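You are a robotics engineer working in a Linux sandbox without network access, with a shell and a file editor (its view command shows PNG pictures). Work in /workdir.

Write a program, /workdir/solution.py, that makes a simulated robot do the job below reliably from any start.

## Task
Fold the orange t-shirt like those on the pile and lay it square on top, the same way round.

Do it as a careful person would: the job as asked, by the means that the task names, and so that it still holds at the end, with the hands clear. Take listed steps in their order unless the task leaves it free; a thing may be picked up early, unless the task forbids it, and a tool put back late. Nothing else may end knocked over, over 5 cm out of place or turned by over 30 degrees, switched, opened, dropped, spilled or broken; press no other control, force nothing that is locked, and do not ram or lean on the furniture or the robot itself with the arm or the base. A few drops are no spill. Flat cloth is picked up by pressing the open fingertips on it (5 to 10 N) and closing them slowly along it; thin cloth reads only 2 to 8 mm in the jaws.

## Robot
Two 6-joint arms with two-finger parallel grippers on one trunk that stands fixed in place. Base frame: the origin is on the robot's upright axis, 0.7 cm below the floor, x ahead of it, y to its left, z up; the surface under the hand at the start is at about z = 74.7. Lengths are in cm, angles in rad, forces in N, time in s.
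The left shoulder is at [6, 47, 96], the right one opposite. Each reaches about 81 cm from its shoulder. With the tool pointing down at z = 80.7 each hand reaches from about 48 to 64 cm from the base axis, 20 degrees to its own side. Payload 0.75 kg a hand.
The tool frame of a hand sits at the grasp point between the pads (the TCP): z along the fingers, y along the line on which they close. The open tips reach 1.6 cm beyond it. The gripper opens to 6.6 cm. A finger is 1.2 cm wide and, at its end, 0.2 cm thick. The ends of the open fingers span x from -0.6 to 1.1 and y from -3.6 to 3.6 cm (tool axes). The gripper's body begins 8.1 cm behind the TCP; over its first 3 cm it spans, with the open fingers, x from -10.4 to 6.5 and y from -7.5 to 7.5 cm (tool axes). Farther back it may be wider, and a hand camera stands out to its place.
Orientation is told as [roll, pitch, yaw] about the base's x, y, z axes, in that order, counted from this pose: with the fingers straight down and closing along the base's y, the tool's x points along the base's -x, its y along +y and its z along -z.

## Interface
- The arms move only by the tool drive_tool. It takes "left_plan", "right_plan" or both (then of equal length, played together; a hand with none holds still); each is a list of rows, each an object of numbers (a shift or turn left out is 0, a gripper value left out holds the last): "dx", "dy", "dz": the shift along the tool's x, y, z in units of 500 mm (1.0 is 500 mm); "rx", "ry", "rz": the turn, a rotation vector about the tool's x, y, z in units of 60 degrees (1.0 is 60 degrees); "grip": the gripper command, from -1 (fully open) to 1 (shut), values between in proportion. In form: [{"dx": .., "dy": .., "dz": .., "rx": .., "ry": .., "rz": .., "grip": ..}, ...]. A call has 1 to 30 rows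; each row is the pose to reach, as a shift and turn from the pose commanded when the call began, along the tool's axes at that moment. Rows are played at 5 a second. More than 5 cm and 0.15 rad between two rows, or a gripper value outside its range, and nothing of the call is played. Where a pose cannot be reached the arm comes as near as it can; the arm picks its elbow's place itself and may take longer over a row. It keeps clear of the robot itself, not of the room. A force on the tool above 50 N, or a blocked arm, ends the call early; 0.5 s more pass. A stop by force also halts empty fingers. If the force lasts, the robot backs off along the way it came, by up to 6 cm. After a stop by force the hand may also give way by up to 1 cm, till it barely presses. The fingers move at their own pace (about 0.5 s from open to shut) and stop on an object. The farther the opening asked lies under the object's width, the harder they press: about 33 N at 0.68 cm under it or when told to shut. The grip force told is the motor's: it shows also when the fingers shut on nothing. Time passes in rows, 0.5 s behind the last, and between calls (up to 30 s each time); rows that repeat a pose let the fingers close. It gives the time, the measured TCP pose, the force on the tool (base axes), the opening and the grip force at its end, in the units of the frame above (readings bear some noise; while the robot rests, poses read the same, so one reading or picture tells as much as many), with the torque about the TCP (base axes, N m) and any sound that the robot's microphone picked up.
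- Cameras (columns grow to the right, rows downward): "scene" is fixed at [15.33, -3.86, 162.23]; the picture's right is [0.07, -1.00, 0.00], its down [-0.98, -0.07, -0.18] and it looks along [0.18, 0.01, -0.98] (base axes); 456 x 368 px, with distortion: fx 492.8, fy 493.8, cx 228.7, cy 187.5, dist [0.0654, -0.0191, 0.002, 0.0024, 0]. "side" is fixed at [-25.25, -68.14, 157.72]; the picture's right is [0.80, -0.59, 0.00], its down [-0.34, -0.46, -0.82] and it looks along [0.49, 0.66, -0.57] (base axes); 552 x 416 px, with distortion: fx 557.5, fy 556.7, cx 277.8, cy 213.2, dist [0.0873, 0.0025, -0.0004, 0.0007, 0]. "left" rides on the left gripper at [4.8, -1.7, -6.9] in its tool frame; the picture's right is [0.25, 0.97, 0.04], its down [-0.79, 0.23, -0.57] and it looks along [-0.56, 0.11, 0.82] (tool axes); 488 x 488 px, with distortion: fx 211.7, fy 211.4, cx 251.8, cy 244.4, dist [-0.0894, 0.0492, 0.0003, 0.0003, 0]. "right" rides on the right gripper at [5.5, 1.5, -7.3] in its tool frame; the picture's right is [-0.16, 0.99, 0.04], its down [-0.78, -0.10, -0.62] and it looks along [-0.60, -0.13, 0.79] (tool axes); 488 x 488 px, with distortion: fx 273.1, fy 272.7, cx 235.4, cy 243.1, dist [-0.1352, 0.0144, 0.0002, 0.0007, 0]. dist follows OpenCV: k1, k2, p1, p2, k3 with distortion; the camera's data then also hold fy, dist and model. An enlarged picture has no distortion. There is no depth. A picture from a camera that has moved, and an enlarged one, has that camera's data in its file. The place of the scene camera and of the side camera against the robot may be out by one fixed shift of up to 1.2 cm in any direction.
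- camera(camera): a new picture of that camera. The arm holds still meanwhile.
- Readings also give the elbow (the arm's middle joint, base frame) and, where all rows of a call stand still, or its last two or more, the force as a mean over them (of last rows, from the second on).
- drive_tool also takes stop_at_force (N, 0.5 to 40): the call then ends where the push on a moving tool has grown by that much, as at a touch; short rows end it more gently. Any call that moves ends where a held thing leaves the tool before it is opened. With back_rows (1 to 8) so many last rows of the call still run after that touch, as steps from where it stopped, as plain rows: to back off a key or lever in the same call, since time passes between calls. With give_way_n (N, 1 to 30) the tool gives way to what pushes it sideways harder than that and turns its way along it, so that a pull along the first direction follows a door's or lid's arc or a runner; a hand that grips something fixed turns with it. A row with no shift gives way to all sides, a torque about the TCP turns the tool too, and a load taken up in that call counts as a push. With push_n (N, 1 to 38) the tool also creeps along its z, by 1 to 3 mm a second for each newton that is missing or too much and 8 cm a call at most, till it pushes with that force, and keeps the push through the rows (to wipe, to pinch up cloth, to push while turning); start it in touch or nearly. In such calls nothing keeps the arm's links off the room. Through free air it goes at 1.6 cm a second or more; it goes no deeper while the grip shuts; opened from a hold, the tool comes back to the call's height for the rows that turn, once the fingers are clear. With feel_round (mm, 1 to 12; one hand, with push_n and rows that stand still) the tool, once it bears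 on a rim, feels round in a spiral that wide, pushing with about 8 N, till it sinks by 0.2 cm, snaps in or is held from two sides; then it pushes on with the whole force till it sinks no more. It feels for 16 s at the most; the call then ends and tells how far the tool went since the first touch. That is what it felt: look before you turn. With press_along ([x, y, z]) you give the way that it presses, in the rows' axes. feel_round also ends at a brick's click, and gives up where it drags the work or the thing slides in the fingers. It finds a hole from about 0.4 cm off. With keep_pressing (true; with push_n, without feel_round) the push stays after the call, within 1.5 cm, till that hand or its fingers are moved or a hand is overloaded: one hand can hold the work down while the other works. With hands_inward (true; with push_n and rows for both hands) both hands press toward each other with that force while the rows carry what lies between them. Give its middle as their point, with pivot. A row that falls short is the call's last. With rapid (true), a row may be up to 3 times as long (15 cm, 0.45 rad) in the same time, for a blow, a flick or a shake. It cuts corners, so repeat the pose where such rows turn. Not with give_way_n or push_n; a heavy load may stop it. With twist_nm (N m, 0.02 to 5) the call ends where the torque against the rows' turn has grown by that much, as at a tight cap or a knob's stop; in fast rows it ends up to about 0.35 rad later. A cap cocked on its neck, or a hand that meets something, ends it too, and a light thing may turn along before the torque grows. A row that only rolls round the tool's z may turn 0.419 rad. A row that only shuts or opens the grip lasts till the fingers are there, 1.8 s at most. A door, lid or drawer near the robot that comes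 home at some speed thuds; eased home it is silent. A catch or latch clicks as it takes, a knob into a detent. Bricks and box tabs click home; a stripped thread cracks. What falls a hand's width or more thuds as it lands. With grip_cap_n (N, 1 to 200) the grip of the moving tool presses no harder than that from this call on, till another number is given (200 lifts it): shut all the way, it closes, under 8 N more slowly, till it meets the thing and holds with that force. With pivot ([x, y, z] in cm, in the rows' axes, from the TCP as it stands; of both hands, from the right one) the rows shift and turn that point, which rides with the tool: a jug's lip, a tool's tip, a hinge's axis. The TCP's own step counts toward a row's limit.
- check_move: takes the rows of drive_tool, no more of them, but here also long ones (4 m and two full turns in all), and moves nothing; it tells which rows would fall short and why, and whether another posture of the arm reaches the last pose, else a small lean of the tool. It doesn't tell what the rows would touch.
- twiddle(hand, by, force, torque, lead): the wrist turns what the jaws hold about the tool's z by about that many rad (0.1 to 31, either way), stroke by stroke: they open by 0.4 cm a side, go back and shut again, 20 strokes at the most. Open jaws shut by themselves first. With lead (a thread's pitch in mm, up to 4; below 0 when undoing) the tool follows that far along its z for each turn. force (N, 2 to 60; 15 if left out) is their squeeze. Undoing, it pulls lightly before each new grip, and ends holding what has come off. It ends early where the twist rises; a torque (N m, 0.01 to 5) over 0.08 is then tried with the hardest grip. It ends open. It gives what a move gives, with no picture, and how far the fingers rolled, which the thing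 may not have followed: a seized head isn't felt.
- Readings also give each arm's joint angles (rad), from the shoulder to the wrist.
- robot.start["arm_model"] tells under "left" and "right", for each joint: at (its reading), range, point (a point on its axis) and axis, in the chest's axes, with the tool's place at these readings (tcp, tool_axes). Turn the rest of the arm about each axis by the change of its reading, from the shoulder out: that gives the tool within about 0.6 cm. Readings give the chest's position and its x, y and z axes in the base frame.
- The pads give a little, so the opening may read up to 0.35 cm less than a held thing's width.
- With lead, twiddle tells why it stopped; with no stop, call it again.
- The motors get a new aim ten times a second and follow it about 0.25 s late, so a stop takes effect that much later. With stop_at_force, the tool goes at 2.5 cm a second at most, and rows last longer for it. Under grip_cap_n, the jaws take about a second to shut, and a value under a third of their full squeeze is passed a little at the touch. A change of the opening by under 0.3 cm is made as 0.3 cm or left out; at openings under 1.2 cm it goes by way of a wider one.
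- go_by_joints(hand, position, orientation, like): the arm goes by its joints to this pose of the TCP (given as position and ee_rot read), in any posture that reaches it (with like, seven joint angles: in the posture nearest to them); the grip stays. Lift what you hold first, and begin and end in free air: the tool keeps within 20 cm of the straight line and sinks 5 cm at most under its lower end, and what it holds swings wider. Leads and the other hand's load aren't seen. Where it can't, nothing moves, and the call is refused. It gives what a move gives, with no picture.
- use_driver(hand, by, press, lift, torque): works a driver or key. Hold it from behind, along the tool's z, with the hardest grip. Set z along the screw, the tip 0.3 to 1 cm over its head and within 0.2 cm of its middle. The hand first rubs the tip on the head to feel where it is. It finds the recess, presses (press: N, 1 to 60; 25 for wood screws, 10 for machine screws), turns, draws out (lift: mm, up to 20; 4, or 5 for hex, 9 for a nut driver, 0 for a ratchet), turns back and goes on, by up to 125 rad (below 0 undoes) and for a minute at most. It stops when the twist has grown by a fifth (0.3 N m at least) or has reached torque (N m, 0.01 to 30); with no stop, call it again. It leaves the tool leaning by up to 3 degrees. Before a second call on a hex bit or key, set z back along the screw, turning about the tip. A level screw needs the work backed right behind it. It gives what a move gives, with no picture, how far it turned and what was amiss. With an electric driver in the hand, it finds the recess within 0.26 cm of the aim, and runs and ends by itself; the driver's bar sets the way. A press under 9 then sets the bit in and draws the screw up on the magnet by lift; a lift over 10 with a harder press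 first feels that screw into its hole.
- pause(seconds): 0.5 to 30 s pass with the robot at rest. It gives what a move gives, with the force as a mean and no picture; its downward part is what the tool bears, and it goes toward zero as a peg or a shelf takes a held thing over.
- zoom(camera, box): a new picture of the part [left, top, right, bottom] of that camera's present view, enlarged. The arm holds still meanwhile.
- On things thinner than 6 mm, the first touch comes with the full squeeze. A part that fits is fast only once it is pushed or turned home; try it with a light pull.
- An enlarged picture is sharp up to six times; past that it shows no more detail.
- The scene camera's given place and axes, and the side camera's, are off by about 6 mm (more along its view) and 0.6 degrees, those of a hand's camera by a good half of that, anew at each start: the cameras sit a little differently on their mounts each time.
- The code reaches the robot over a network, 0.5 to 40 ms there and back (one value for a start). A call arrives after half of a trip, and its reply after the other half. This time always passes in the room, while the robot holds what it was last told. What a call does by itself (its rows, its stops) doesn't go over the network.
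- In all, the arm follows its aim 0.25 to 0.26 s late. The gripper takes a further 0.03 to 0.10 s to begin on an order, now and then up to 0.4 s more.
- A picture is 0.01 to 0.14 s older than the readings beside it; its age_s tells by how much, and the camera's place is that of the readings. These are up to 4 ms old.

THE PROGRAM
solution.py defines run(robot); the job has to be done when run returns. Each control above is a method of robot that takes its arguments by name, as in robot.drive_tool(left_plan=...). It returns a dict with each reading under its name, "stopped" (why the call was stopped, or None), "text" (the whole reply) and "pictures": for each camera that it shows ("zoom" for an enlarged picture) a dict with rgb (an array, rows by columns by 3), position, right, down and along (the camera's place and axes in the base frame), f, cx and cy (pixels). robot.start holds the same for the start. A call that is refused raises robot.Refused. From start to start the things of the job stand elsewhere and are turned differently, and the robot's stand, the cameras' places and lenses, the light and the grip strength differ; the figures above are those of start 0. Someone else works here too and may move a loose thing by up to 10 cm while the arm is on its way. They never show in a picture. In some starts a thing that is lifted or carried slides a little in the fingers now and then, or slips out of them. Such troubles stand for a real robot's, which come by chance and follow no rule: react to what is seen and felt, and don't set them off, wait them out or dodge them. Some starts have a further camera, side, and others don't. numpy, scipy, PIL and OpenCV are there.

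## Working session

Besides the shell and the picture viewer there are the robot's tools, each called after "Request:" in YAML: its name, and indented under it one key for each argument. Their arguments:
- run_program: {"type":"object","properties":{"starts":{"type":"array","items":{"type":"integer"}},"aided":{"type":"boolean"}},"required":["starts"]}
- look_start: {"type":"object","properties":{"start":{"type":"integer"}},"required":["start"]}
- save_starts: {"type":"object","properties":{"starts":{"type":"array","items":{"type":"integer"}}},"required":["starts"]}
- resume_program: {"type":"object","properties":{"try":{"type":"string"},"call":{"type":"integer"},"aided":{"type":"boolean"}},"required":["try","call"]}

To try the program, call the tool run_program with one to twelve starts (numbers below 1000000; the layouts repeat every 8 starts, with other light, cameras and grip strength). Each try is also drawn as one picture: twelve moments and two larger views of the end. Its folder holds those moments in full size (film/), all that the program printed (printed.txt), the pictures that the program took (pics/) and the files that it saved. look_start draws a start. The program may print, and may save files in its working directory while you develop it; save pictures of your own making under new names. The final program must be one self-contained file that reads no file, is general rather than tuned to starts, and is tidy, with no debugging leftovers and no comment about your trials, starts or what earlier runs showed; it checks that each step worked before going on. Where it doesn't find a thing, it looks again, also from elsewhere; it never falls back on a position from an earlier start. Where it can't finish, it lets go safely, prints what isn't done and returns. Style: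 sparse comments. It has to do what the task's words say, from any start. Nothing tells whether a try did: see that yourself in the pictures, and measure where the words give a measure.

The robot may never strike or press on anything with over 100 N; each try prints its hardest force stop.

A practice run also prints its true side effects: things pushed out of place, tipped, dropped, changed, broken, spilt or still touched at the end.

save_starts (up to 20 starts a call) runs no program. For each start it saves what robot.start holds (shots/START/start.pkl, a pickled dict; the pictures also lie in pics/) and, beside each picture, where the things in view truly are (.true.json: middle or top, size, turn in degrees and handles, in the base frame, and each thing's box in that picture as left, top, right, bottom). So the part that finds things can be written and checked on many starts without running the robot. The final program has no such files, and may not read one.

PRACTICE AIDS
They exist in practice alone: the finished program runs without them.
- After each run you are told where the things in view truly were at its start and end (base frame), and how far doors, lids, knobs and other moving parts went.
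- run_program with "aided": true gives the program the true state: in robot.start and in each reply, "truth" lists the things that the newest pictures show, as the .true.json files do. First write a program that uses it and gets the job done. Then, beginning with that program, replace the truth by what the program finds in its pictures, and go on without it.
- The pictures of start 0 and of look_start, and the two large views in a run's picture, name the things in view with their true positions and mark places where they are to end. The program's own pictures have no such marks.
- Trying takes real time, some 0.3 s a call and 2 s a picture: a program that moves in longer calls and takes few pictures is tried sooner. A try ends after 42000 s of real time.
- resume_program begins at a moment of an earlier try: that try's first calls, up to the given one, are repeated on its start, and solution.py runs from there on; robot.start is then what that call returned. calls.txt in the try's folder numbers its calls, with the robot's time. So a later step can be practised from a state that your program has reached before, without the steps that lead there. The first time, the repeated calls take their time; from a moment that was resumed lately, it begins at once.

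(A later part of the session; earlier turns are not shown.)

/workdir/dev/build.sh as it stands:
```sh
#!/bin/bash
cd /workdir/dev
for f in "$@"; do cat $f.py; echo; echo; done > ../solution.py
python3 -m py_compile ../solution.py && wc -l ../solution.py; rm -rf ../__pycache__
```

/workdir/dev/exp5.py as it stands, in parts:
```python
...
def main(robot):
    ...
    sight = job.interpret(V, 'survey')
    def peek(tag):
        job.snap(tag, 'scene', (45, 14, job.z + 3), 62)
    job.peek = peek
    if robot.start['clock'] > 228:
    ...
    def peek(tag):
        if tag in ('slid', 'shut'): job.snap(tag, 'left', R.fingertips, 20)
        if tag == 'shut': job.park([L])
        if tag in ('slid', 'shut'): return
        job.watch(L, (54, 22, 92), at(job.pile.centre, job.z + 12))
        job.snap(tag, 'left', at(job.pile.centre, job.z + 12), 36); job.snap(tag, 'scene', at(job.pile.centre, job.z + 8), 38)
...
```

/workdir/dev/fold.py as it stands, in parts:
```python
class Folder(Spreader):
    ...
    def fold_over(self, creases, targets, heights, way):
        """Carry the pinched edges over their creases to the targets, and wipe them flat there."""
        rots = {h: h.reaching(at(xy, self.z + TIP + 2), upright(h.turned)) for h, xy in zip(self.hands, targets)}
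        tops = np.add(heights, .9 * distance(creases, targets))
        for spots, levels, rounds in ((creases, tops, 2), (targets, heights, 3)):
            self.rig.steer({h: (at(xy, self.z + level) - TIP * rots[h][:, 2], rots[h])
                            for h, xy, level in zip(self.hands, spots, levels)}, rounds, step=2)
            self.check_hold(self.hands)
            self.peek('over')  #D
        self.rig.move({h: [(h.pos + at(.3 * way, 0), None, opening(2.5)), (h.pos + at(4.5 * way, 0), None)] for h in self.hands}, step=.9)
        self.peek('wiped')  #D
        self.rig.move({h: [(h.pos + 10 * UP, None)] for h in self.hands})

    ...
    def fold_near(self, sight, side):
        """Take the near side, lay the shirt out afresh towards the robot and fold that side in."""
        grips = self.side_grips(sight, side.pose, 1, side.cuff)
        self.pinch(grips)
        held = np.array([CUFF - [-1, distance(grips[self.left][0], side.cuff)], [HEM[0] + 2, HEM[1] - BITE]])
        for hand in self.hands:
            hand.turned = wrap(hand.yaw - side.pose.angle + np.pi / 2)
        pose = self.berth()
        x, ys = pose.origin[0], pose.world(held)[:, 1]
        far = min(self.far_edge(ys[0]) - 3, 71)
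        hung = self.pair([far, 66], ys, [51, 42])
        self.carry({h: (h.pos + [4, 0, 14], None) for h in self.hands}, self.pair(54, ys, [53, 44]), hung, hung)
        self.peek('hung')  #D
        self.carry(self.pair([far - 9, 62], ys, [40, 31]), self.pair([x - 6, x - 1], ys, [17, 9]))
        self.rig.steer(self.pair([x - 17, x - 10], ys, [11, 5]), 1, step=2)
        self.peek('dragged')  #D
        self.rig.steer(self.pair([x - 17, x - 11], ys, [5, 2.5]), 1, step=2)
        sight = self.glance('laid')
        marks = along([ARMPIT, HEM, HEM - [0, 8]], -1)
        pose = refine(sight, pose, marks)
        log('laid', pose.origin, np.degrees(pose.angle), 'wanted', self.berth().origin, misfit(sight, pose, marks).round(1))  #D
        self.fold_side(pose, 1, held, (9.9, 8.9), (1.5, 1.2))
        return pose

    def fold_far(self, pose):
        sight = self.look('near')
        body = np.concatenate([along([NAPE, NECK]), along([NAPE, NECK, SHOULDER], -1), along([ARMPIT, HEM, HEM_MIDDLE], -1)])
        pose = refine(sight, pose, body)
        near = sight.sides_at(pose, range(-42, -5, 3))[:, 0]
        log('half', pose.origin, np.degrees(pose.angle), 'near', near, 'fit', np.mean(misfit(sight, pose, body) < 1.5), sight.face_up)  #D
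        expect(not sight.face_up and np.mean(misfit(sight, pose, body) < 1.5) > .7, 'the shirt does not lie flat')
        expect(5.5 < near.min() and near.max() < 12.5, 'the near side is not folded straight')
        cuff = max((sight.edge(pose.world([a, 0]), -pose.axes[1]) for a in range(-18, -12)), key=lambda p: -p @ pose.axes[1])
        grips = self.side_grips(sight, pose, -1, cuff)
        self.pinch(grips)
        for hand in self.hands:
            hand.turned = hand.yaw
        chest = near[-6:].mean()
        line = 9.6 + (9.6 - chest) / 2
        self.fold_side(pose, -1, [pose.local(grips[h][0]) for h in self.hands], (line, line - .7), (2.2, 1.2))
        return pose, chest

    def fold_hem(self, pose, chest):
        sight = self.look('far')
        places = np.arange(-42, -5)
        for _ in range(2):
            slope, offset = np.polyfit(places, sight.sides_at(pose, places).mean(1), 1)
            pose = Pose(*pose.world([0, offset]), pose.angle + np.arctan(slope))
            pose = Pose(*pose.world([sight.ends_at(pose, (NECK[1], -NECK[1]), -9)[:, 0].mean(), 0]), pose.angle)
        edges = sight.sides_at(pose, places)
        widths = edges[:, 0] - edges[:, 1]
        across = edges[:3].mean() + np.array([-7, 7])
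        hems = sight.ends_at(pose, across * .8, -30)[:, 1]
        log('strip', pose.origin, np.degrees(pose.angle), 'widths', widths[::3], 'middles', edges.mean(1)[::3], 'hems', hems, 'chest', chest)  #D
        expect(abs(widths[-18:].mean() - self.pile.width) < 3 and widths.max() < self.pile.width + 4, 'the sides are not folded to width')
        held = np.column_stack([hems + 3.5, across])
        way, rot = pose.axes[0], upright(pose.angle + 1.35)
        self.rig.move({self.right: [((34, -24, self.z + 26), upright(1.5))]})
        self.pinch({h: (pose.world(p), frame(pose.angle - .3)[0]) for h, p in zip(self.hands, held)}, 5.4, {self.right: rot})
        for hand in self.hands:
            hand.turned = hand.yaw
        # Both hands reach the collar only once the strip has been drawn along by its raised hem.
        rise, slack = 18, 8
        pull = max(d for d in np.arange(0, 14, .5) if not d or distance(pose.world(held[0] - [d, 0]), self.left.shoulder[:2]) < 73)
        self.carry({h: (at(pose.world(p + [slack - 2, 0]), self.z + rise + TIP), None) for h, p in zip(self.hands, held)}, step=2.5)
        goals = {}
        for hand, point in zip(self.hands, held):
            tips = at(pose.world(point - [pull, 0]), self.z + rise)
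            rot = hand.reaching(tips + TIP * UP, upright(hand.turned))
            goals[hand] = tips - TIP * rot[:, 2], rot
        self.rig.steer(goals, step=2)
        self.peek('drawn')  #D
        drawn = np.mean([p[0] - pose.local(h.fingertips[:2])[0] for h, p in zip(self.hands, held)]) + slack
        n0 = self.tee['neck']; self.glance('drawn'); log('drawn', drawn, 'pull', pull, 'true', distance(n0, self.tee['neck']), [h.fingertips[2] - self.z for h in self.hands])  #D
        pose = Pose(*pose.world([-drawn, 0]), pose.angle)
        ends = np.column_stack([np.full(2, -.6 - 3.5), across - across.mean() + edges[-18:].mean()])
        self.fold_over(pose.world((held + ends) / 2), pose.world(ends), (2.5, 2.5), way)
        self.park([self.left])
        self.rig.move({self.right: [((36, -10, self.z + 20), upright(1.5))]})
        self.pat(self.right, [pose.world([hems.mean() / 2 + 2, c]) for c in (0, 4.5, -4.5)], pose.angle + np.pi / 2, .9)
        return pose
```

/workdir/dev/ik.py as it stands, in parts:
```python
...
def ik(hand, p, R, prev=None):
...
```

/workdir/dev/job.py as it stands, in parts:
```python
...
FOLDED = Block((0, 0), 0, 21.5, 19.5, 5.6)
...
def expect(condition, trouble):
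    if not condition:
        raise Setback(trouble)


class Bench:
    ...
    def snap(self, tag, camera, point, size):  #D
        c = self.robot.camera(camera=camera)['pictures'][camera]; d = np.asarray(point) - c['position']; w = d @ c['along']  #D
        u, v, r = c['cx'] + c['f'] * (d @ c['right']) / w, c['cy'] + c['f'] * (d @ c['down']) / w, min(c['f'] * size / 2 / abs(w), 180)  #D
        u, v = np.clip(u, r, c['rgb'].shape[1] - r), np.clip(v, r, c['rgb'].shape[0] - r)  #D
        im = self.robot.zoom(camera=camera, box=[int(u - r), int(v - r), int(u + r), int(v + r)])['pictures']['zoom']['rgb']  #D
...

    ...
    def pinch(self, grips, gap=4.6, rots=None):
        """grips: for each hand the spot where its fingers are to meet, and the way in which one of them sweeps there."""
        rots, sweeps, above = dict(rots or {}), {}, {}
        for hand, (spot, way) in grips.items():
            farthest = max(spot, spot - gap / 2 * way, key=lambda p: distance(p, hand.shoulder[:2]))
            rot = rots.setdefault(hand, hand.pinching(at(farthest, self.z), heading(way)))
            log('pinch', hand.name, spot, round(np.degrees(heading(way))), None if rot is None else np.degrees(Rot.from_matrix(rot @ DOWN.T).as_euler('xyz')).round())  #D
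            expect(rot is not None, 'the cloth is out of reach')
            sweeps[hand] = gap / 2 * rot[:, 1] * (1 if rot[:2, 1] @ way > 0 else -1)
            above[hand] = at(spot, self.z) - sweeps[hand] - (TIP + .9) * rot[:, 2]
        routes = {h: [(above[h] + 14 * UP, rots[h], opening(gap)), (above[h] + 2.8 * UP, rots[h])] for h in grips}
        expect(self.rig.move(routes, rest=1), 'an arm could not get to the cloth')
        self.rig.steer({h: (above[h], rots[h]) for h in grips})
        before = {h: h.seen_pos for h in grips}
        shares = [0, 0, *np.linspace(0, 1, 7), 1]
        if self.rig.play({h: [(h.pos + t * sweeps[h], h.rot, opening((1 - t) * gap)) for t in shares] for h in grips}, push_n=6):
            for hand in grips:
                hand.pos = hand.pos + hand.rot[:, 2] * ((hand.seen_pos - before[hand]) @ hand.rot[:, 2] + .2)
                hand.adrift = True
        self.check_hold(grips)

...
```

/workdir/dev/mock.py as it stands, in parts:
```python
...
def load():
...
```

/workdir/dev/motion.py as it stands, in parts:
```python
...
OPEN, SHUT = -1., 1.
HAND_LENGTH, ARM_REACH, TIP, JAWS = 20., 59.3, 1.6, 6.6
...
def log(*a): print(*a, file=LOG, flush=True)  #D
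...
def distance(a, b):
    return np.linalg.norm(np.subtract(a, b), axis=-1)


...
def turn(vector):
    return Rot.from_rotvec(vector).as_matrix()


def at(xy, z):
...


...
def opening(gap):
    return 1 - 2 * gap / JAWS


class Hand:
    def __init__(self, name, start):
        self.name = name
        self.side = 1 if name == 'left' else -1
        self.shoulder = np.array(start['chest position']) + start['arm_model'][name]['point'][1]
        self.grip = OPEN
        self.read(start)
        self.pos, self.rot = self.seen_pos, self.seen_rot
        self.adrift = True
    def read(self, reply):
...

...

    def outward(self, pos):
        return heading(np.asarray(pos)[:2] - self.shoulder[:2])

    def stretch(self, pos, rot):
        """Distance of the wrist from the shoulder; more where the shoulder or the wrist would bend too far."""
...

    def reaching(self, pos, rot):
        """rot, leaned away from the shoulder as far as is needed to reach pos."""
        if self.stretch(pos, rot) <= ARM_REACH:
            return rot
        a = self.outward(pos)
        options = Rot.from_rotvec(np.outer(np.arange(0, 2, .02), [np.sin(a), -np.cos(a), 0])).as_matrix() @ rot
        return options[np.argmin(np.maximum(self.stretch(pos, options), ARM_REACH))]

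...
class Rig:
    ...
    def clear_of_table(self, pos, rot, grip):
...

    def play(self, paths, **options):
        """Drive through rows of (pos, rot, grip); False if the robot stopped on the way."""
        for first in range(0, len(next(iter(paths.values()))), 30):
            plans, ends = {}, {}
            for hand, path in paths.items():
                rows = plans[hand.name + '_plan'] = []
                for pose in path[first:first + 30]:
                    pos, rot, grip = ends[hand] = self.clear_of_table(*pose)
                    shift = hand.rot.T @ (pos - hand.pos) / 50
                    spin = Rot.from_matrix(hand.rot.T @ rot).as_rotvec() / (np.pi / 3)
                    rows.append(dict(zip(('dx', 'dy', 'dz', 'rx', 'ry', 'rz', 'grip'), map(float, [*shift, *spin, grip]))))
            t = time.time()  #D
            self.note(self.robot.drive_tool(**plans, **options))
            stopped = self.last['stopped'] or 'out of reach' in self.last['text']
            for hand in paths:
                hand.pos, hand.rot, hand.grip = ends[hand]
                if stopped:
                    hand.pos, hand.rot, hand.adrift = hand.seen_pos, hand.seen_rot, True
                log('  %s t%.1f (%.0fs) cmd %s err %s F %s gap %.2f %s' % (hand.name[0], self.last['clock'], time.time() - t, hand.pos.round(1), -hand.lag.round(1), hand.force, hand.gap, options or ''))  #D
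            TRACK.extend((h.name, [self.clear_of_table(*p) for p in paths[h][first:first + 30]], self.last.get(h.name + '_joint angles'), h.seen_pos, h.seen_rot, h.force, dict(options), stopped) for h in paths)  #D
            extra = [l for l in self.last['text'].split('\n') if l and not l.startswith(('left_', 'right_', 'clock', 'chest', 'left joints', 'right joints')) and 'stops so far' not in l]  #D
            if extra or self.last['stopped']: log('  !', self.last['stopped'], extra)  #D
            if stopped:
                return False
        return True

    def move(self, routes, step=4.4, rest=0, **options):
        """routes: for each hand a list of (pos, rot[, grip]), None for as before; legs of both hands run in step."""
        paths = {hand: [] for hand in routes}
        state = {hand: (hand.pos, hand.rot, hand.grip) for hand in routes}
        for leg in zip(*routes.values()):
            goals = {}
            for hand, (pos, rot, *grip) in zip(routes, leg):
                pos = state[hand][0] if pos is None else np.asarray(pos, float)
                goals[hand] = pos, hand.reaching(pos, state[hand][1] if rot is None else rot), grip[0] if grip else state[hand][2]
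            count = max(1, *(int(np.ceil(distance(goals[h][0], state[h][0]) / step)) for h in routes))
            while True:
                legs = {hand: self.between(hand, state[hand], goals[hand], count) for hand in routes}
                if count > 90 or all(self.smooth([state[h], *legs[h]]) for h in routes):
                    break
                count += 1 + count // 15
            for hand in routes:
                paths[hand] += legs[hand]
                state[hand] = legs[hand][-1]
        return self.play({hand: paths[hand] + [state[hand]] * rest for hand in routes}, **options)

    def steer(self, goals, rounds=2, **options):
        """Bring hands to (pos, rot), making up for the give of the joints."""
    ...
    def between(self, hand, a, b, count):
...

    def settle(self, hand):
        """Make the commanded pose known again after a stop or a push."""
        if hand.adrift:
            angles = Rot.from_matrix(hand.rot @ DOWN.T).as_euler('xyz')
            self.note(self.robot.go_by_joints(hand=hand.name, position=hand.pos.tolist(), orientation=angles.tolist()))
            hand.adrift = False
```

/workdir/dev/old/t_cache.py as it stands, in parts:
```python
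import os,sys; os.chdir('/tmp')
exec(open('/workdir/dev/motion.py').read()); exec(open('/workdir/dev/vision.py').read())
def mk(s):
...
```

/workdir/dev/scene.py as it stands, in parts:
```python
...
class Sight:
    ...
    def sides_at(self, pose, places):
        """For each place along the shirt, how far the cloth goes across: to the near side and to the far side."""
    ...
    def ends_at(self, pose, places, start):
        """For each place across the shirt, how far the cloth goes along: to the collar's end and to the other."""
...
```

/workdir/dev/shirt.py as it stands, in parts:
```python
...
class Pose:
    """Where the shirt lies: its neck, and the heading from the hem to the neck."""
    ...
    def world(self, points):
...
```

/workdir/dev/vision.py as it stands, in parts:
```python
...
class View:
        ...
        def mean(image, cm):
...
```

View /workdir/m.png

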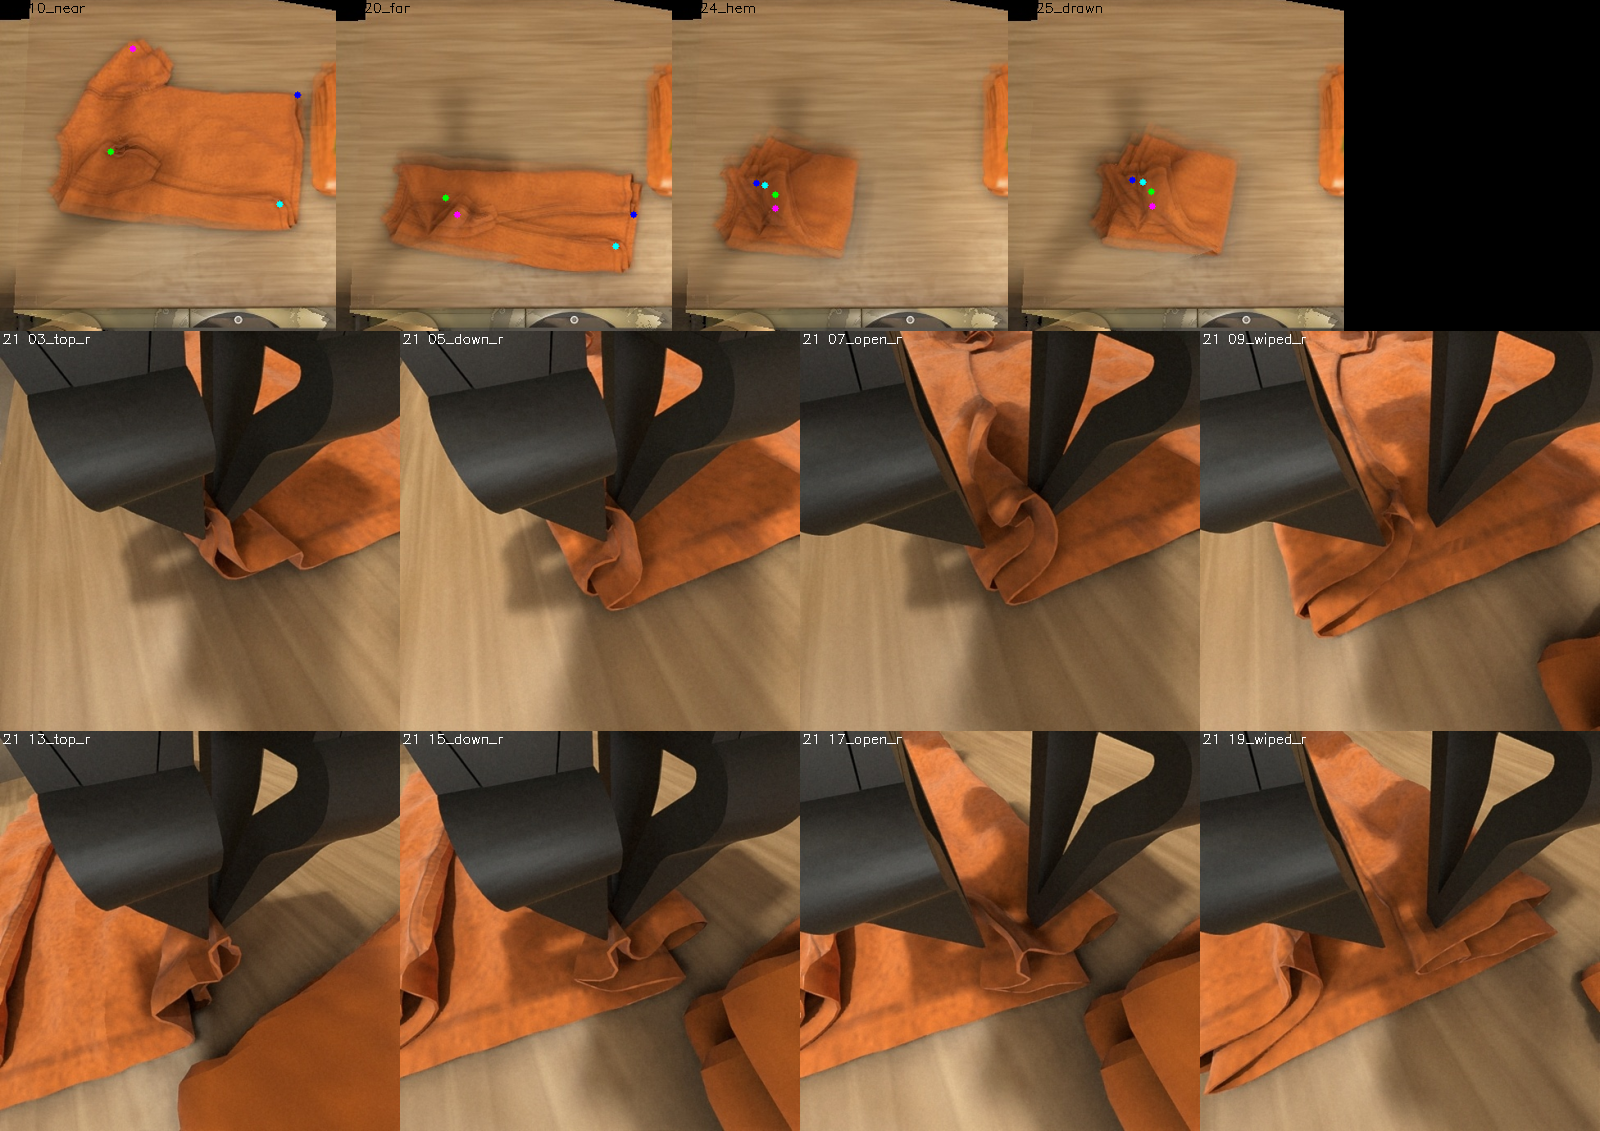

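```bash
cd /workdir && grep -v "^  l" runs/008_start21/log.txt | sed -n 1,62p | cut -c1-150; grep -n "def fold_side" -A42 runs/008_start21/solution.py | cut -c1-190; cat dev/ik.py
```

```text
start keys ['stopped', 'text', 'clock', 'left_position', 'left_ee_rot', 'left_contact_force', 'left_torque', 'left_finger_gap', 'left_finger_force', '
  r t211.6 (1s) cmd [ 30. -45. 112.] err [0.6 0.2 0. ] F [4.4 1.  3.1] gap 6.40 
  r t215.1 (1s) cmd [ 34. -21. 119.] err [ 0.2 -0.1 -0.6] F [-6.8 -7.1 -8.1] gap 6.40 
  r t216.3 (1s) cmd [ 37.5 -20.  120. ] err [ 0.2 -0.2 -0.8] F [-6.5 -6.1 -7.3] gap 6.40 
  r t217.5 (1s) cmd [ 41. -19. 120.] err [ 0.3 -0.1 -0.8] F [1.7 0.7 2. ] gap 6.40 
  ! stopped in row 10 (left hand): the force on the tool changed by as much as was asked; the commanded pose now lies on the row's line, as far along 
table z 73.83 stereo 74.10 [[22.0, -57.0], [81.0, -57.0], [81.0, 52.0], [22.0, 51.0]]
pile [ 53.41 -19.73] -6 [21.51 20.82  5.57]
LOOK 1 survey area 1580 [[62.2, -6.3, 75.3], [32.6, -2.6, 74.0], [24.7, 31.6, 75.8], [71.0, 24.5, 74.6]] [48.7, 38.8, 74.2] 0.89 real 1083
check 26 -1.57 every row is in reach
check 26 0 every row is in reach
check 24 -1.57 left hand would fall short: row 1 (row 1: the arm would meet the robot's body; short by 1.2 cm and 0.052 rad; no clear posture reaches 
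check 24 0 every row is in reach
check 22 -1.57 left hand would fall short: row 1 (row 1: the arm would meet the robot's body; short by 2.0 cm and 0.07 rad; no clear posture reaches t
check 22 0 left hand would fall short: row 1 (row 1: the arm would meet the robot's body; short by 1.5 cm and 0.0 rad; no clear posture reaches the la
check 20 -1.57 left hand would fall short: row 1 (row 1: the arm would meet the robot's body; short by 4.8 cm and 0.175 rad; no clear posture reaches 
check 20 0 left hand would fall short: row 1 (row 1: the arm would meet the robot's body; short by 2.7 cm and 0.0 rad; no clear posture reaches the la
check 18 -1.57 left hand would fall short: row 1 (row 1: the arm would meet the robot's body; short by 7.3 cm and 0.262 rad; no clear posture reaches 
check 18 0 left hand would fall short: row 1 (row 1: the arm would meet the robot's body; short by 2.9 cm and 0.0 rad; no clear posture reaches the la
pose [48.94 39.97] 85.80674083146289
hover [('left', array([25.79, 28.63, 73.83]), -4, array([  0.,   0., -94.])), ('right', array([32.6 , -2.35, 73.83]), -4, array([ 0.,  0., 86.]))]
  r t237.5 (4s) cmd [32.6 -2.3 79.1] err [ 0.2 -0.2 -0.4] F [0.8 2.  1.5] gap 4.51 
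  r t238.2 (3s) cmd [32.4 -2.2 76.8] err [ 0.3 -0.5 -0.3] F [0.8 1.2 2.6] gap 4.51 
  r t238.9 (4s) cmd [32.3 -1.9 76.7] err [ 0.2 -0.8 -0.7] F [-3.6 -7.7  1.4] gap 4.51 
  r t241.3 (17s) cmd [34.6 -2.1 76.7] err [-0.7  0.2 -1.4] F [-5.3 -5.1  7. ] gap 0.64 {'push_n': 6}
fold left [-13.    23.85] [-12.97  20.69] [-13.    -0.35]
fold right [-43.4  14.8] [-42.83  11.98] [-43.4   7.3]
  r t243.4 (15s) cmd [36.9 -2.5 79.2] err [-0.7 -1.  -2.7] F [-1.8 -0.5 -3.6] gap 0.44 
  r t244.3 (6s) cmd [36.9 -1.4 81.5] err [-0.2 -1.3 -2.9] F [-0.2 -0.4 -3.5] gap 0.44 
  r t246.5 (14s) cmd [38.6 -1.5 79.5] err [-0.4 -0.5 -1.4] F [-9.2 -8.7  2.4] gap 0.44 
  r t247.2 (5s) cmd [38.9 -2.3 78. ] err [-0.1 -0.2 -0.9] F [0.6 2.5 1.3] gap 0.44 
  r t248.0 (6s) cmd [38.6 -2.5 77.5] err [ 0.  -0.2 -1. ] F [1.6 2.8 0.8] gap 0.44 
  r t253.6 (32s) cmd [38.6 -2.5 77.5] err [-0.1 -0.3 -1.1] F [-0.3 -1.   1.2] gap 2.53 
  r t255.0 (11s) cmd [43.1 -2.9 77.5] err [-0.6 -0.5 -1.4] F [ -8.5 -11.3   1. ] gap 2.53 
  r t256.2 (7s) cmd [43.1 -2.9 87.5] err [-0.6 -0.5 -3.2] F [-0.9  0.2 -3.4] gap 2.53 
  r t259.9 (5s) cmd [ 30. -45. 112.] err [ 0.2 -0.2 -1.2] F [ 2.3  0.5 -0.3] gap 6.60 
  r t263.4 (1s) cmd [ 34. -21. 119.] err [ 0.4 -0.3 -0.6] F [-7.  -6.6 -7.4] gap 6.60 
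  r t264.6 (1s) cmd [ 37.5 -20.  120. ] err [ 0.3 -0.4 -0.7] F [-6.6 -7.1 -8.5] gap 6.60 
  r t265.9 (1s) cmd [ 41. -19. 120.] err [ 0.3 -0.2 -0.4] F [1.2 0.9 4.5] gap 6.60 
LOOK 10 near area 1158 [[61.9, -6.6, 75.1], [41.1, -3.3, 76.1], [51.2, 29.0, 76.8], [70.7, 24.7, 74.6]] [48.5, 38.9, 74.2] 0.68 real 1238
pose [47.28 39.62] 87.69402826289115
hover [('left', array([39.13, 30.94, 74.33]), 264, array([ 0.,  0., -6.])), ('right', array([38.42,  0.95, 74.33]), 264, array([ 0.,  0., -6.]))]
  r t270.1 (2s) cmd [38.4  0.9 79.6] err [ 0.1 -0.5 -0.5] F [-1.2 -1.9  2.2] gap 6.60 
  r t270.8 (2s) cmd [38.3  1.4 77.3] err [-0.3 -0.8 -0.9] F [-6.2 -8.6  1.3] gap 6.60 
  r t271.6 (5s) cmd [38.7  1.8 77.7] err [-0.3 -0.7 -1.1] F [ -8.8 -13.5   2.1] gap 6.60 
  r t274.3 (27s) cmd [29.6  2.7 77.7] err [ 1.3 -0.5 -2.3] F [7.5 7.  7.1] gap 6.60 {'push_n': 4}
  r t275.6 (12s) cmd [30.9  2.2 86.2] err [-0.6 -0.8 -3.1] F [-0.6 -0.8 -3.2] gap 6.60 
  r t279.3 (4s) cmd [ 30. -45. 112.] err [-0.   0.2 -1.7] F [-0.6  0.5 -3.4] gap 6.60 
  r t282.8 (1s) cmd [ 34. -21. 119.] err [ 0.2 -0.3 -0.8] F [-7.3 -6.3 -8.2] gap 6.60 
  r t284.1 (1s) cmd [ 37.5 -20.  120. ] err [ 0.2 -0.2 -0.8] F [-6.9 -7.1 -8. ] gap 6.60 
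  r t285.3 (1s) cmd [ 41. -19. 120.] err [ 0.2 -0.1 -0.3] F [1.1 0.5 3.8] gap 6.60 
LOOK 11 slid area 1184 [[54.3, -8.9, 75.5], [33.3, -2.9, 76.1], [48.5, 27.1, 76.8], [67.4, 20.2, 74.6]] [48.0, 37.6, 74.0] 0.7 real 1302
pose [46.13 38.81] 79.71349361352156
hover [('left', array([67.25, 20.74, 73.83]), 170, array([  0., -28., -54.])), ('right', array([53.34, -6.61, 73.83]), 170, array([  0., -13.,  80.]))
  r t289.6 (6s) cmd [53.2 -7.1 79.1] err [-0.7 -0.1 -0.7] F [-4.  -3.2  2.8] gap 4.60 
  r t290.4 (7s) cmd [53.9 -7.  77. ] err [-0.9  0.1 -0.9] F [-12.7  -8.4   3.1] gap 4.60 
  r t291.1 (6s) cmd [54.2 -7.2 77.2] err [-0.9  0.1 -1.1] F [-12.8  -8.4   3.6] gap 4.60 
  r t293.4 (32s) cmd [51.9 -6.8 77.2] err [ 0.8 -0.1 -1.8] F [11.   5.6  8.1] gap 0.24 {'push_n': 6}
fold left [-14.  -25.6] [-14.47 -23.59] [-14.    2.1]
fold right [-43.4 -16.8] [-43.43 -14.63] [-43.4  -5.3]
  r t295.8 (38s) cmd [47.4 -5.4 81.7] err [-0.6 -0.8 -3.8] F [ 0.7  0.1 -4.6] gap 0.24 
  r t296.7 (12s) cmd [48.8 -4.9 84.7] err [-1.  -0.3 -4.1] F [ 0.4  0.3 -4.8] gap 0.24 
865:    def fold_side(self, sight, pose, side):
866-        out = side * pose.axes[1]
867-        cuff = max((self.edge(sight, pose.world([a, 0]), out) for a in np.arange(-17, -12)), key=lambda p: p @ out)
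868-        cuff = cuff - max(0, 24.2 - cuff[0]) * out
869-        hem = self.edge(sight, pose.world([-35, 13 * side]), -pose.axes[0])
870-        corner = self.edge(sight, hem + 2 * pose.axes[0] - 3 * out, out)
871-        if not self.pinch({h: (p - 1.6 * out, heading(-out)) for h, p in zip(self.hands, (cuff, corner))}, gap=4.6, draw=2.3):
872-            return False
873-        targets = {}
874-        for hand, point, line in zip(self.hands, (cuff, corner), (9.5, 8.8)):
875-            a, c = pose.local(point - 3.9 * out)
876-            targets[hand] = pose.world([a, side * (2 * line + .6) - c])
877-            log('fold', hand.name, pose.local(point), pose.local(self.fingertips(hand)[:2]), pose.local(targets[hand]))  #D
878-        self.swing(targets, 1.2)
879-        self.rig.move({h: [(None, None, opening(2.5))] for h in self.hands})
880-        self.peek('open')  #D
881-        self.rig.move({h: [(h.pos - at(4.5 * out, 0), None)] for h in self.hands}, step=1.5)
882-        self.peek('wiped')  #D
883-        self.rig.move({h: [(h.pos + 10 * UP, None)] for h in self.hands})
884-        return True
885-
886-    def fold_hem(self, sight, pose):
887-        hand, way = self.left, pose.axes[0]
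888-        hem = self.edge(sight, pose.world([-35, 0]), -way)
889-        centre = np.mean([self.edge(sight, hem + 4 * way, s * pose.axes[1]) for s in (1, -1)], 0)
890-        hem = self.edge(sight, centre, -way)
891-        if not self.pinch({hand: (hem + 1.6 * way, pose.angle)}, gap=4.6, draw=2.3):
892-            return False
893-        self.swing({hand: pose.world([-4.7, 0])}, 1.8)
894-        self.rig.move({hand: [(None, None, opening(2.5)), (hand.pos + at(4.5 * way, 0), None)]}, step=1.5)
895-        self.peek('wiped')  #D
896-        self.rig.move({hand: [(hand.pos + 10 * UP, None)]})
897-        return True
898-
899-
900-class Shim:
901-    def __init__(self, robot):
902-        self._r = robot
903-        self.start = {'chest position': [0, 0, 96], **robot.start}
904-        self.start['arm_model'] = {n: {'point': [None, [6, 47 * s, 0]]} for n, s in (('left', 1), ('right', -1))}
905-        self.start['pictures'] = {k: {'rgb': np.zeros(s)} for k, s in (('scene', (368, 456)), ('left', (488, 488)), ('right', (488, 488)))}
906-        log('start keys', list(robot.start))
907-    def __getattr__(self, k): return getattr(self._r, k)
import numpy as np
from scipy.spatial.transform import Rotation as Rot
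DOWN = np.diag([-1., 1., -1.]); M0 = Rot.from_euler('y', np.pi / 2).as_matrix().T @ DOWN
LIM = np.array([[-3.054, 3.054], [-1.815, 1.2217], [.035, 3.107], [-3.054, 3.054], [-1.833, 2.199], [-3.054, 3.054]])
def ik(hand, p, R, prev=None):
    w = p - 20 * R[:, 2] - [6, 47 if hand == 'left' else -47, 96]; d = min(np.linalg.norm(w), 60.55); j1 = np.arctan2(w[1], w[0])
    e = np.arcsin(w[2] / np.linalg.norm(w)); a = np.arccos((30.6**2 + d * d - 900) / (2 * 30.6 * d)); b = np.arccos((900 + d * d - 30.6**2) / (60 * d))
    j2 = 1.375 - e - a; pitch = b - e; j3 = pitch + np.pi / 2 - j2
    q = Rot.from_matrix(Rot.from_euler('ZY', [j1, pitch]).as_matrix().T @ R @ M0.T).as_euler('XYX')
    if prev is not None:
        c = [prev[3:] + (k - prev[3:] + np.pi) % (2 * np.pi) - np.pi for k in (q, np.array([q[0] + np.pi, -q[1], q[2] + np.pi]))]
        q = min(c, key=lambda k: abs(k - prev[3:]).sum())
    return np.array([j1, j2, j3, *q])
if __name__ == '__main__':
    import pickle
    T = pickle.load(open('/workdir/runs/009_start21/track.pkl', 'rb'))
    print(np.abs([ik(t[0], t[3], t[4], np.delete(t[2], 2)) - np.delete(t[2], 2) for t in T]).max(0))
    def upright(y, t=0): return Rot.from_euler('ZY', [y, -t]).as_matrix() @ DOWN
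    for (x, y), a in list(zip([(49.4,-36.4),(48.4,-26.4),(41.8,-33.2),(47,-44.6),(38.6,-38),(53.8,-19.7),(50.9,-34.5),(42.7,-45.1)], [24,-36,41,-83,48,-2,18,33])) + [((45, -35), a) for a in (70, 90, 135, 180, -135)]:
        a = np.radians(a); out = []
        for flip in (1, -1):
            for t in (0, .3, .6, .8):
                R = upright(a, t) @ Rot.from_euler('z', -flip * np.pi / 2).as_matrix(); q = ik('right', np.array([x - 17 * np.cos(a), y - 17 * np.sin(a), 84]), R); out.append('%4.1f/%4.1f' % (q[4], q[5]))
            out.append('|')
        print(round(np.degrees(a)), *out)
```

```bash
cd /workdir/dev && cat > t_lag.py <<'E'
import pickle,sys,glob,numpy as np
from ik import *
np.set_printoptions(precision=1,suppress=True,linewidth=200)
for run in sys.argv[1:]:
  T=pickle.load(open(f'/workdir/runs/{run}/track.pkl','rb'))
  for hand in ('left','right'):
    print(run,hand); prev=None
    for t in [t for t in T if t[0]==hand][:45]:
        qs=np.delete(t[2],2); qc=ik(hand,*t[1][-1][:2],qs); q2=ik(hand,t[3],t[4],qs)
        if prev is not None: print(t[1][-1][0], 'dq',(qc-prev)[:3]*1000,'e',(q2-qc)*1000,'rot',np.degrees(Rot.from_matrix(t[4]@t[1][-1][1].T).as_rotvec()),t[6] or '')
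        prev=qc
E
python3 t_lag.py 013_start21 | sed -n 46,90p | cut -c1-170
```

```text
013_start21 right
[ 34. -21. 119.] dq [ 652.7  571.5 -889.1] e [-4.9  5.7 16.7 -6.  -0.9 -7.5] rot [-1.   0.7 -0. ] 
[ 37.5 -20.  120. ] dq [  22.4   93.5 -172.2] e [-10.1  -3.3  35.2   6.9  -8.    5.1] rot [-0.7  1.2 -0.6] 
[ 41. -19. 120.] dq [21.4 -1.7 39.2] e [-7.7  7.7 -0.5  4.5  9.2 -2.5] rot [-0.5  0.9 -0.3] 
[ 44. -44. 120.] dq [-686.3 -318.3  427.8] e [-2.9 22.2 -2.6  0.4  4.5 -0.3] rot [-0.1  1.4 -0.1] 
[ 36. -46. 119.] dq [-59.9 -79.5  95. ] e [ 0.5 16.9  0.  -1.6  0.2 -0.1] rot [-0.1  1.   0. ] 
[33.6 -3.2 79.1] dq [974.7 883.8  34.1] e [-3.6 10.4 -1.8  1.6  5.5 -0.5] rot [-0.6  0.5 -0.2] 
[33.6 -2.9 76.8] dq [ 3.  49.  -8.9] e [-6.2  8.4  8.4  1.3  3.1 -3. ] rot [-0.9  0.7 -0.2] 
[33.7 -2.6 77. ] dq [  2.7   6.7 -19.5] e [-6.9  8.9 19.1  2.  -1.6 -4.9] rot [-1.2  0.9 -0.2] 
[36.  -2.5 77. ] dq [-35.8  44.1 -88.5] e [ 16.2  23.2  18.1  -1.3 -27.5  10.7] rot [-0.7  0.4  0.4] {'push_n': 6}
[ 66.   -3.2 117.4] dq [-347.1 -124.7 -527.7] e [  3.3   1.8  56.7 -13.1 -16.6  13.9] rot [-1.4  2.  -0. ] 
[38.  -3.2 84.4] dq [309.2  35.  434.4] e [ -4.8   4.5  28.6  -4.  -24.6  -6.8] rot [-0.5  0.1  0.2] 
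[29.  -2.7 81.5] dq [ 152.9 -110.4  314.2] e [-5.3 44.9 -1.1 -2.6 -5.3 -9. ] rot [-2.   0.9  0.3] 
[28.  -2.6 80.1] dq [18.7 13.1 27. ] e [-6.5 29.1  6.4 -2.2 -9.6 -7.5] rot [-1.4  0.6  0.1] 
[30.4 -4.  81. ] dq [-57.4 -18.8   1.6] e [  5.2  43.    8.   -3.7 -14.8   4.2] rot [-1.9  0.9  0.2] 
[31.  -4.1 81.8] dq [-11.6  -6.6 -15. ] e [  5.8  42.3  22.3  -2.4 -15.    5.3] rot [-2.5  1.3  0.1] 
[34.4 -3.8 79.3] dq [ -53.2  106.9 -111.8] e [  5.7  14.5  23.6  -2.8 -12.3   6. ] rot [-1.3  0.7  0.1] 
[34.3 -4.1 78. ] dq [-1.2 12.3 24.9] e [ 5.7 16.8  2.3 -2.1 -7.2  3.7] rot [-0.6  0.3  0.2] 
[34.  -4.6 77.6] dq [-0.4 -9.6 36.2] e [ 6.8 26.2  2.8 -2.1 -9.9  4.8] rot [-1.   0.5  0.2] 
[38.5 -4.6 77.6] dq [ -71.    83.6 -166.5] e [  4.9  11.6  29.4  -3.6 -17.    4.5] rot [-1.2  0.7  0.1] 
[38.5 -4.6 87.6] dq [   0.  -140.3  -88.6] e [  6.3  40.5  25.5  -3.4 -15.7   2.6] rot [-2.4  1.6  0.3] 
[ 30. -45. 112.] dq [ -833.5 -1089.5   653.4] e [ -4.1  11.2  29.5   1.4 -19.8 -14.9] rot [-0.   1.2  0.6] 
[ 34. -21. 119.] dq [ 652.7  571.5 -889.1] e [-0.5  5.3 20.3 -3.7 -1.9 -6. ] rot [-1.   0.9  0.2] 
[ 37.5 -20.  120. ] dq [  22.4   93.5 -172.2] e [-6.   8.  13.8  1.7  1.7  8.8] rot [-0.8  1.  -0.8] 
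[ 41. -19. 120.] dq [21.4 -1.7 39.2] e [ -8.   12.4 -15.5   2.7  16.1  -2.8] rot [-0.4  0.7 -0.4] 
[54.7 -6.5 79. ] dq [-144.4  742.3   95.7] e [  5.8   0.1  21.9  -5.4 -10.4   3.7] rot [-0.6  0.4  0.1] 
[55.2 -6.5 76.9] dq [ -4.3  58.3 -44.9] e [ 9.6 -2.2 32.2 -5.1 -7.3  3.8] rot [-1.   0.9  0.3] 
[55.6 -6.5 77.1] dq [ -4.3  16.  -39.9] e [ 10.   -1.6  37.2  -2.2 -12.6   2.4] rot [-0.9  1.   0.3] 
[53.5 -5.7 77.1] dq [ 33.3 -68.6 138.8] e [-13.   62.2 -61.6   0.7  -7.8  -0.3] rot [ 0.2 -0.3 -0.8] {'push_n': 6}
[48.2 -4.4 80.2] dq [ 130.5   28.1 -201.2] e [ 0.1 37.6 -5.9  2.5 -1.3  4.9] rot [-1.1  1.3 -0.3] 
[49.5 -4.6 81.5] dq [-18.5 -14.  -11.7] e [ 8.9 50.9  3.8 -1.5 -6.  15. ] rot [-2.   2.  -0.3] 
[47.  -4.7 79.8] dq [28.7 30.9 -9.4] e [ -2.7  39.7 -13.4   0.3   0.1   0.6] rot [-1.1  1.1 -0.2] 
[46.2 -4.6 78.6] dq [ 11.7 -13.1  68.3] e [ -1.8  54.3 -37.6  -1.3   8.9   1.8] rot [-1.1  1.  -0.2] 
[46.1 -4.7 78.7] dq [ -0.3 -12.8  20.8] e [ -0.7  62.6 -27.8  -2.1   0.2   3.2] rot [-1.5  1.3 -0.2] 
[41.6 -4.7 78.7] dq [  59.4 -146.3  290.7] e [ -3.3  61.7 -13.4   1.2 -10.6  -0.3] rot [-1.6  1.4 -0.2] 
[41.6 -4.7 88.7] dq [   0.  -117.3 -120.5] e [ -1.1  51.   19.6  -0.1 -20.6   1.5] rot [-2.2  1.8 -0.2] 
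[ 30. -45. 112.] dq [ -788.1 -1166.8   835.4] e [ 19.5  10.5  35.4  -1.5 -28.7   5.2] rot [-0.2  1.   0.8] 
[ 34. -21. 119.] dq [ 652.7  571.5 -889.1] e [-5.2 -3.8 31.2 -7.  -3.8 -8.4] rot [-1.2  0.8 -0. ] 
[ 37.5 -20.  120. ] dq [  22.4   93.5 -172.2] e [-6.9 -3.2 30.4  2.9 -7.   4.1] rot [-0.7  0.9 -0.5] 
[ 41. -19. 120.] dq [21.4 -1.7 39.2] e [-6.2  5.8  4.2  2.7  4.1  3.9] rot [-0.4  0.7 -0.5] 
[ 34.  -24.   99.8] dq [ -91.9 -262.7 1018.9] e [ 8.9 19.7  2.6 -6.  -2.6 16.2] rot [-1.   0.6 -0.3] 
[30.6 -6.3 79.1] dq [ 339.4  622.3 -216.3] e [-2.8  5.6  8.6 -1.9 -7.5  8.2] rot [-0.4  0.1 -0.6] 
[30.6 -6.  76.8] dq [ 3.4 53.3 -9.3] e [-5.9  1.6 19.3 -1.4 -6.8  3.9] rot [-0.7  0.4 -0.5] 
[30.7 -5.6 76.9] dq [  2.9   8.9 -19.9] e [-5.   4.9 21.7 -0.3 -7.2 -0.9] rot [-1.   0.6 -0.2] 
[31.5 -3.  76.9] dq [  11.5   75.6 -151.5] e [ -5.1  22.9  16.1  -1.2 -24.8  -3.5] rot [-0.7  0.4 -0.1] {'push_n': 6}
```

```bash
cd /workdir/dev && python3 - <<'E'
import re
s=open('motion.py').read()
a=s.index("    def move(self"); b=s.index("    def settle")
s=s[:a]+'''    def move(self, routes, step=4.4, rest=0, **options):
        """routes: for each hand a list of (pos, rot[, grip]), None for as before; legs of both hands run in step."""
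        rows = [{hand: (hand.pos, hand.rot, hand.grip) for hand in routes}]
        for leg in zip(*routes.values()):
            goals = {}
            for hand, goal in zip(routes, leg):
                pos, rot, grip = (old if new is None else np.asarray(new, float) for old, new in zip(rows[-1][hand], (*goal, None)))
                goals[hand] = pos, hand.reaching(pos, rot), grip
            for row in between(rows[-1], goals, step, .135):
                row = {h: self.clear_of_table(pos, h.reaching(pos, rot, .3), grip) for h, (pos, rot, grip) in row.items()}
                rows += between(rows[-1], row, 4.9, .148)
        return self.play(rows[1:] + rows[-1:] * rest, **options)

    def steer(self, goals, rounds=2, **options):
        """Bring hands to (pos, rot), making up for the give of the joints."""
        for _ in range(rounds):
            self.move({h: [(pos + h.lag, rot)] for h, (pos, rot) in goals.items()}, **options)
            if all(distance(h.seen_pos, pos) < .4 for h, (pos, _) in goals.items()):
                break

'''+s[b:]
a=s.index("    def play(self"); b=s.index("            t = time.time()  #D")
s=s[:a]+'''    def play(self, rows, **options):
        """Drive through rows that give (pos, rot, grip) for each hand; False if the robot stopped on the way."""
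        for first in range(0, len(rows), 30):
            part = rows[first:first + 30]
            plans = {hand.name + '_plan': [hand.order(*row[hand]) for row in part] for hand in part[0]}
'''+s[b:]
s=s.replace('''            for hand in paths:
                hand.pos, hand.rot, hand.grip = ends[hand]
''','''            for hand, end in part[-1].items():
                hand.pos, hand.rot, hand.grip = end
''')
s=s.replace("[self.clear_of_table(*p) for p in paths[h][first:first + 30]]","[r[h] for r in part]").replace("stopped) for h in paths)","stopped) for h in part[0])")
s=s.replace('''    def reaching(self, pos, rot):''','''    def reaching(self, pos, rot, slack=0):''').replace("if self.stretch(pos, rot) <= ARM_REACH:","if self.stretch(pos, rot) <= ARM_REACH + slack:")
s=s.replace('''    def outward(self, pos):''','''    def order(self, pos, rot, grip):
        shift = self.rot.T @ (pos - self.pos) / 50
        spin = Rot.from_matrix(self.rot.T @ rot).as_rotvec() / (np.pi / 3)
        return dict(zip(('dx', 'dy', 'dz', 'rx', 'ry', 'rz', 'grip'), map(float, [*shift, *spin, np.clip(grip, OPEN, SHUT)])))

    def outward(self, pos):''')
s=s.replace('''class Hand:''','''def between(a, b, step, angle):
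    """Evenly spaced rows that lead from row a to row b."""
    spins = {h: Rot.from_matrix(b[h][1] @ a[h][1].T).as_rotvec() for h in a}
    count = int(np.ceil(max(max(1, distance(a[h][0], b[h][0]) / step, np.linalg.norm(spins[h]) / angle) for h in a)))
    return [{h: (a[h][0] + t * (b[h][0] - a[h][0]), turn(t * spins[h]) @ a[h][1], a[h][2] + t * (b[h][2] - a[h][2])) for h in a}
            for t in np.arange(1, count + 1) / count]


class Hand:''')
open('motion.py','w').write(s)
s=open('job.py').read()
s=s.replace("self.rig.play({h: [(h.pos + t * sweeps[h], h.rot, opening((1 - t) * gap)) for t in shares] for h in grips}, push_n=6)","self.rig.play([{h: (h.pos + t * sweeps[h], h.rot, opening((1 - t) * gap)) for h in grips} for t in shares], push_n=6)")
open('job.py','w').write(s)

s=open('fold.py').read()
s=s.replace("(h.pos + at(4.5 * way, 0), None)]","(h.pos + at(4.5 * way, 1), None)]")
s=s.replace("((creases, tops, 2), (targets, heights, 3))","((creases, tops, 2), (targets, heights, 2))").replace("rounds, step=2)","rounds, step=2, rest=1)")
s=s.replace("tops = np.add(heights, .9 * distance(creases, targets))","tops = np.add(heights, .9 * distance(creases, targets) - .5)")
s=s.replace("(9.9, 8.9), (1.5, 1.2)","(10.2, 9.1), (2, 1.9)").replace("(line, line - .7), (2.2, 1.2)","(line, line - .5), (2.7, 2.1)")
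a=s.index("        places = np.arange(-42, -5)"); b=s.index("        held = np.column_stack([hems")
s=s[:a]+'''        places = np.arange(-43, -5)
        slope, offset = np.polyfit(places[9:] + 20, sight.sides_at(pose, places[9:]).mean(1), 1)
        pose = Pose(*pose.world([-20, offset]), pose.angle + .6 * slope)
        pose = Pose(*pose.world([sight.ends_at(pose, np.arange(-7, 8), 0)[:, 0].reshape(3, 5).max(1)[::2].mean(), 0]), pose.angle)
        edges = sight.sides_at(pose, places)
        widths = edges[:, 0] - edges[:, 1]
        across = edges[1:4].mean(0) + [-2.7, 2.7]
        hems = sight.ends_at(pose, across, -30)[:, 1]
        log('strip', pose.origin, np.degrees(pose.angle), 'widths', widths[::3], 'middles', edges.mean(1)[::3], 'hems', hems, 'chest', chest)  #D
        expect(abs(widths[-18:].mean() - FOLDED.width) < 2.5 and abs(widths[2:] - FOLDED.width).max() < 4, 'the sides are not folded to width')
'''+s[b:]
s=s.replace("rise, slack = 18, 8","rise, slack = 18, 6.6")
s=s.replace("np.full(2, -.6 - 3.5), across - across.mean() + edges[-18:].mean()]","np.full(2, -1.4 - 3.5) + hems.mean() - hems, across - across.mean() + edges[-18:].mean()]").replace("(2.5, 2.5), way)","(3.4, 3.4), way)")
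open('fold.py','w').write(s)
E
./build.sh motion vision scene shirt job unfold fold stack shim exp5 && python3 t_mock.py 2>&1 | tail; grep -v "^  [lr] " /tmp/mock/log.txt | cut -c1-200 | tail -22
```

```text
1231 ../solution.py
fast right [45. 18. 82.] [ 1.04  1.19  0.81  0.74 -0.04 -2.61] ['fold_hem:1091', 'fold_over:1005']
limit right [6] [45. 18. 85.] [ 1.04  1.11  0.84  1.88 -0.03 -3.75] ['fold_hem:1091', 'fold_over:1007']
fast right [45. 18. 85.] [ 1.04  1.11  0.84  1.88 -0.03 -3.75] ['fold_hem:1091', 'fold_over:1007']
limit right [6] [44. 16. 92.] [ 1.05  0.91  0.96  2.62 -0.19 -4.4 ] ['fold_hem:1093']
limit right [4 6] [37. -8. 92.] [ 0.91  0.54  1.27  3.14 -1.34 -3.74] ['fold_hem:1094', 'pat:855']
limit right [4 6] [38. -1. 79.] [ 0.96  0.93  0.99  3.14 -1.22 -3.73] ['fold_hem:1094', 'pat:856']
limit right [4 6] [38. -1. 81.] [ 0.96  0.9   0.98  3.14 -1.26 -3.73] ['fold_hem:1094', 'pat:857']
limit right [4 6] [43. -2. 89.] [ 0.89  0.91  0.7   3.14 -1.48 -3.8 ] ['look:750', 'shoot:711', 'park:703']
fold side -1 [[-14.0, -22.099999999999998], [-44.599999999999994, -12.699999999999994]] (np.float64(9.65), np.float64(9.15)) [[36.534454852476344, 26.106871442162976], [44.308976070104194, -4.65799195
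LOOK 12 far area 855 [] [49, 39, 0] 0.5 real 8
strip [39.08 39.91] 88.66522654149794 widths [19.1 19.1 19.2 19.1 19.1 19.1 19.1 19.1 19.1 19.1 19.1 19.  19.1] middles [-0.15 -0.05 -0.1   0.05 -0.05  0.05  0.05 -0.05  0.05  0.05 -0.05 -0.   -0.05] 
pinch left [31.28 -2.92] 71 [  0.   0. -19.]
pinch right [45.01 -3.14] 71 [  0.   0. 166.]
LOOK 14 drawn area 855 [] [49, 39, 0] 0.5 real 9
drawn 20.099999999999973 pull 13.5 true 0.0 [np.float64(18.0), np.float64(18.000000000000014)]
LOOK 18 hem area 399 [] [49, 39, 0] 0.5 real 11
packet [38.78 10.07] 88.89543279847015 size 22.2 19.1 fill 0.94 [[ 10.   11.8  11.4  10.8  10.9  11.4  11.9   9.9]
 [-10.6 -10.5 -10.6 -10.6 -10.6 -10.7 -10.5 -10.6]] [[ 9.6  9.6  9.5  9.5  9.6  9.6  9.5  9.4]
 [-9.5 -9.5 -9.6 -9.6 -9.6 -9.5 -9.5 -9.5]] [[0, 0, 0]] 1.7999999999999972
shove [38.51 -3.51] [38.65  3.49] True
LOOK 20 shoved area 399 [] [49, 39, 0] 0.5 real 14
packet [38.81 14.07] 88.81358168488005 size 22.2 19.1 fill 0.94 [[ 10.   11.8  11.4  10.8  10.8  11.4  11.9  10. ]
 [-10.6 -10.6 -10.6 -10.6 -10.6 -10.7 -10.5 -10.6]] [[ 9.6  9.6  9.5  9.5  9.6  9.6  9.5  9.4]
 [-9.5 -9.4 -9.6 -9.6 -9.5 -9.6 -9.6 -9.4]] [[0, 0, 0]] 1.7999999999999972
offset -1.9999999999999896
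LOOK 29 top area 0 [] [49, 39, 0] 0.5 real 17
overhang [[-0.14233968511877748, -0.14233968511878103], [-0.5423396851187761, -0.5423396851187743], [-0.34361138012851633, -0.3436113801285128], [0.05638861987148758, 0.056388619871484025]] lime [[-3.
LOOK 30 top area 0 [] [49, 39, 0] 0.5 real 20
overhang [[-0.14233968511877748, -0.14233968511878103], [-0.5423396851187761, -0.5423396851187743], [-0.34361138012851633, -0.3436113801285128], [0.05638861987148758, 0.056388619871484025]] lime [[-3.
real 21.43101453781128
```

```bash
cd /workdir/dev && sed -i 's/across = edges\[1:4\].mean(0) + \[-2.7, 2.7\]/across = edges[1:4, ::-1].mean(0) + [2.7, -2.7]/' fold.py && python3 - <<'E'
s=open('exp5.py').read()
s=s.replace("""    def peek(tag):
        job.snap(tag, 'scene', (45, 14, job.z + 3), 62)
""","""    def peek(tag):
        if tag == 'wiped': job.snap(tag, 'scene', (45, 14, job.z + 3), 62)
""")
open('exp5.py','w').write(s)
E
./build.sh motion vision scene shirt job unfold fold stack shim exp5 && python3 t_mock.py 2>&1 | tail;  python3 t_mock.py 300 2>&1 | tail; tail -1 /tmp/mock/log.txt
```

```text
1231 ../solution.py
real 20.912818670272827
```

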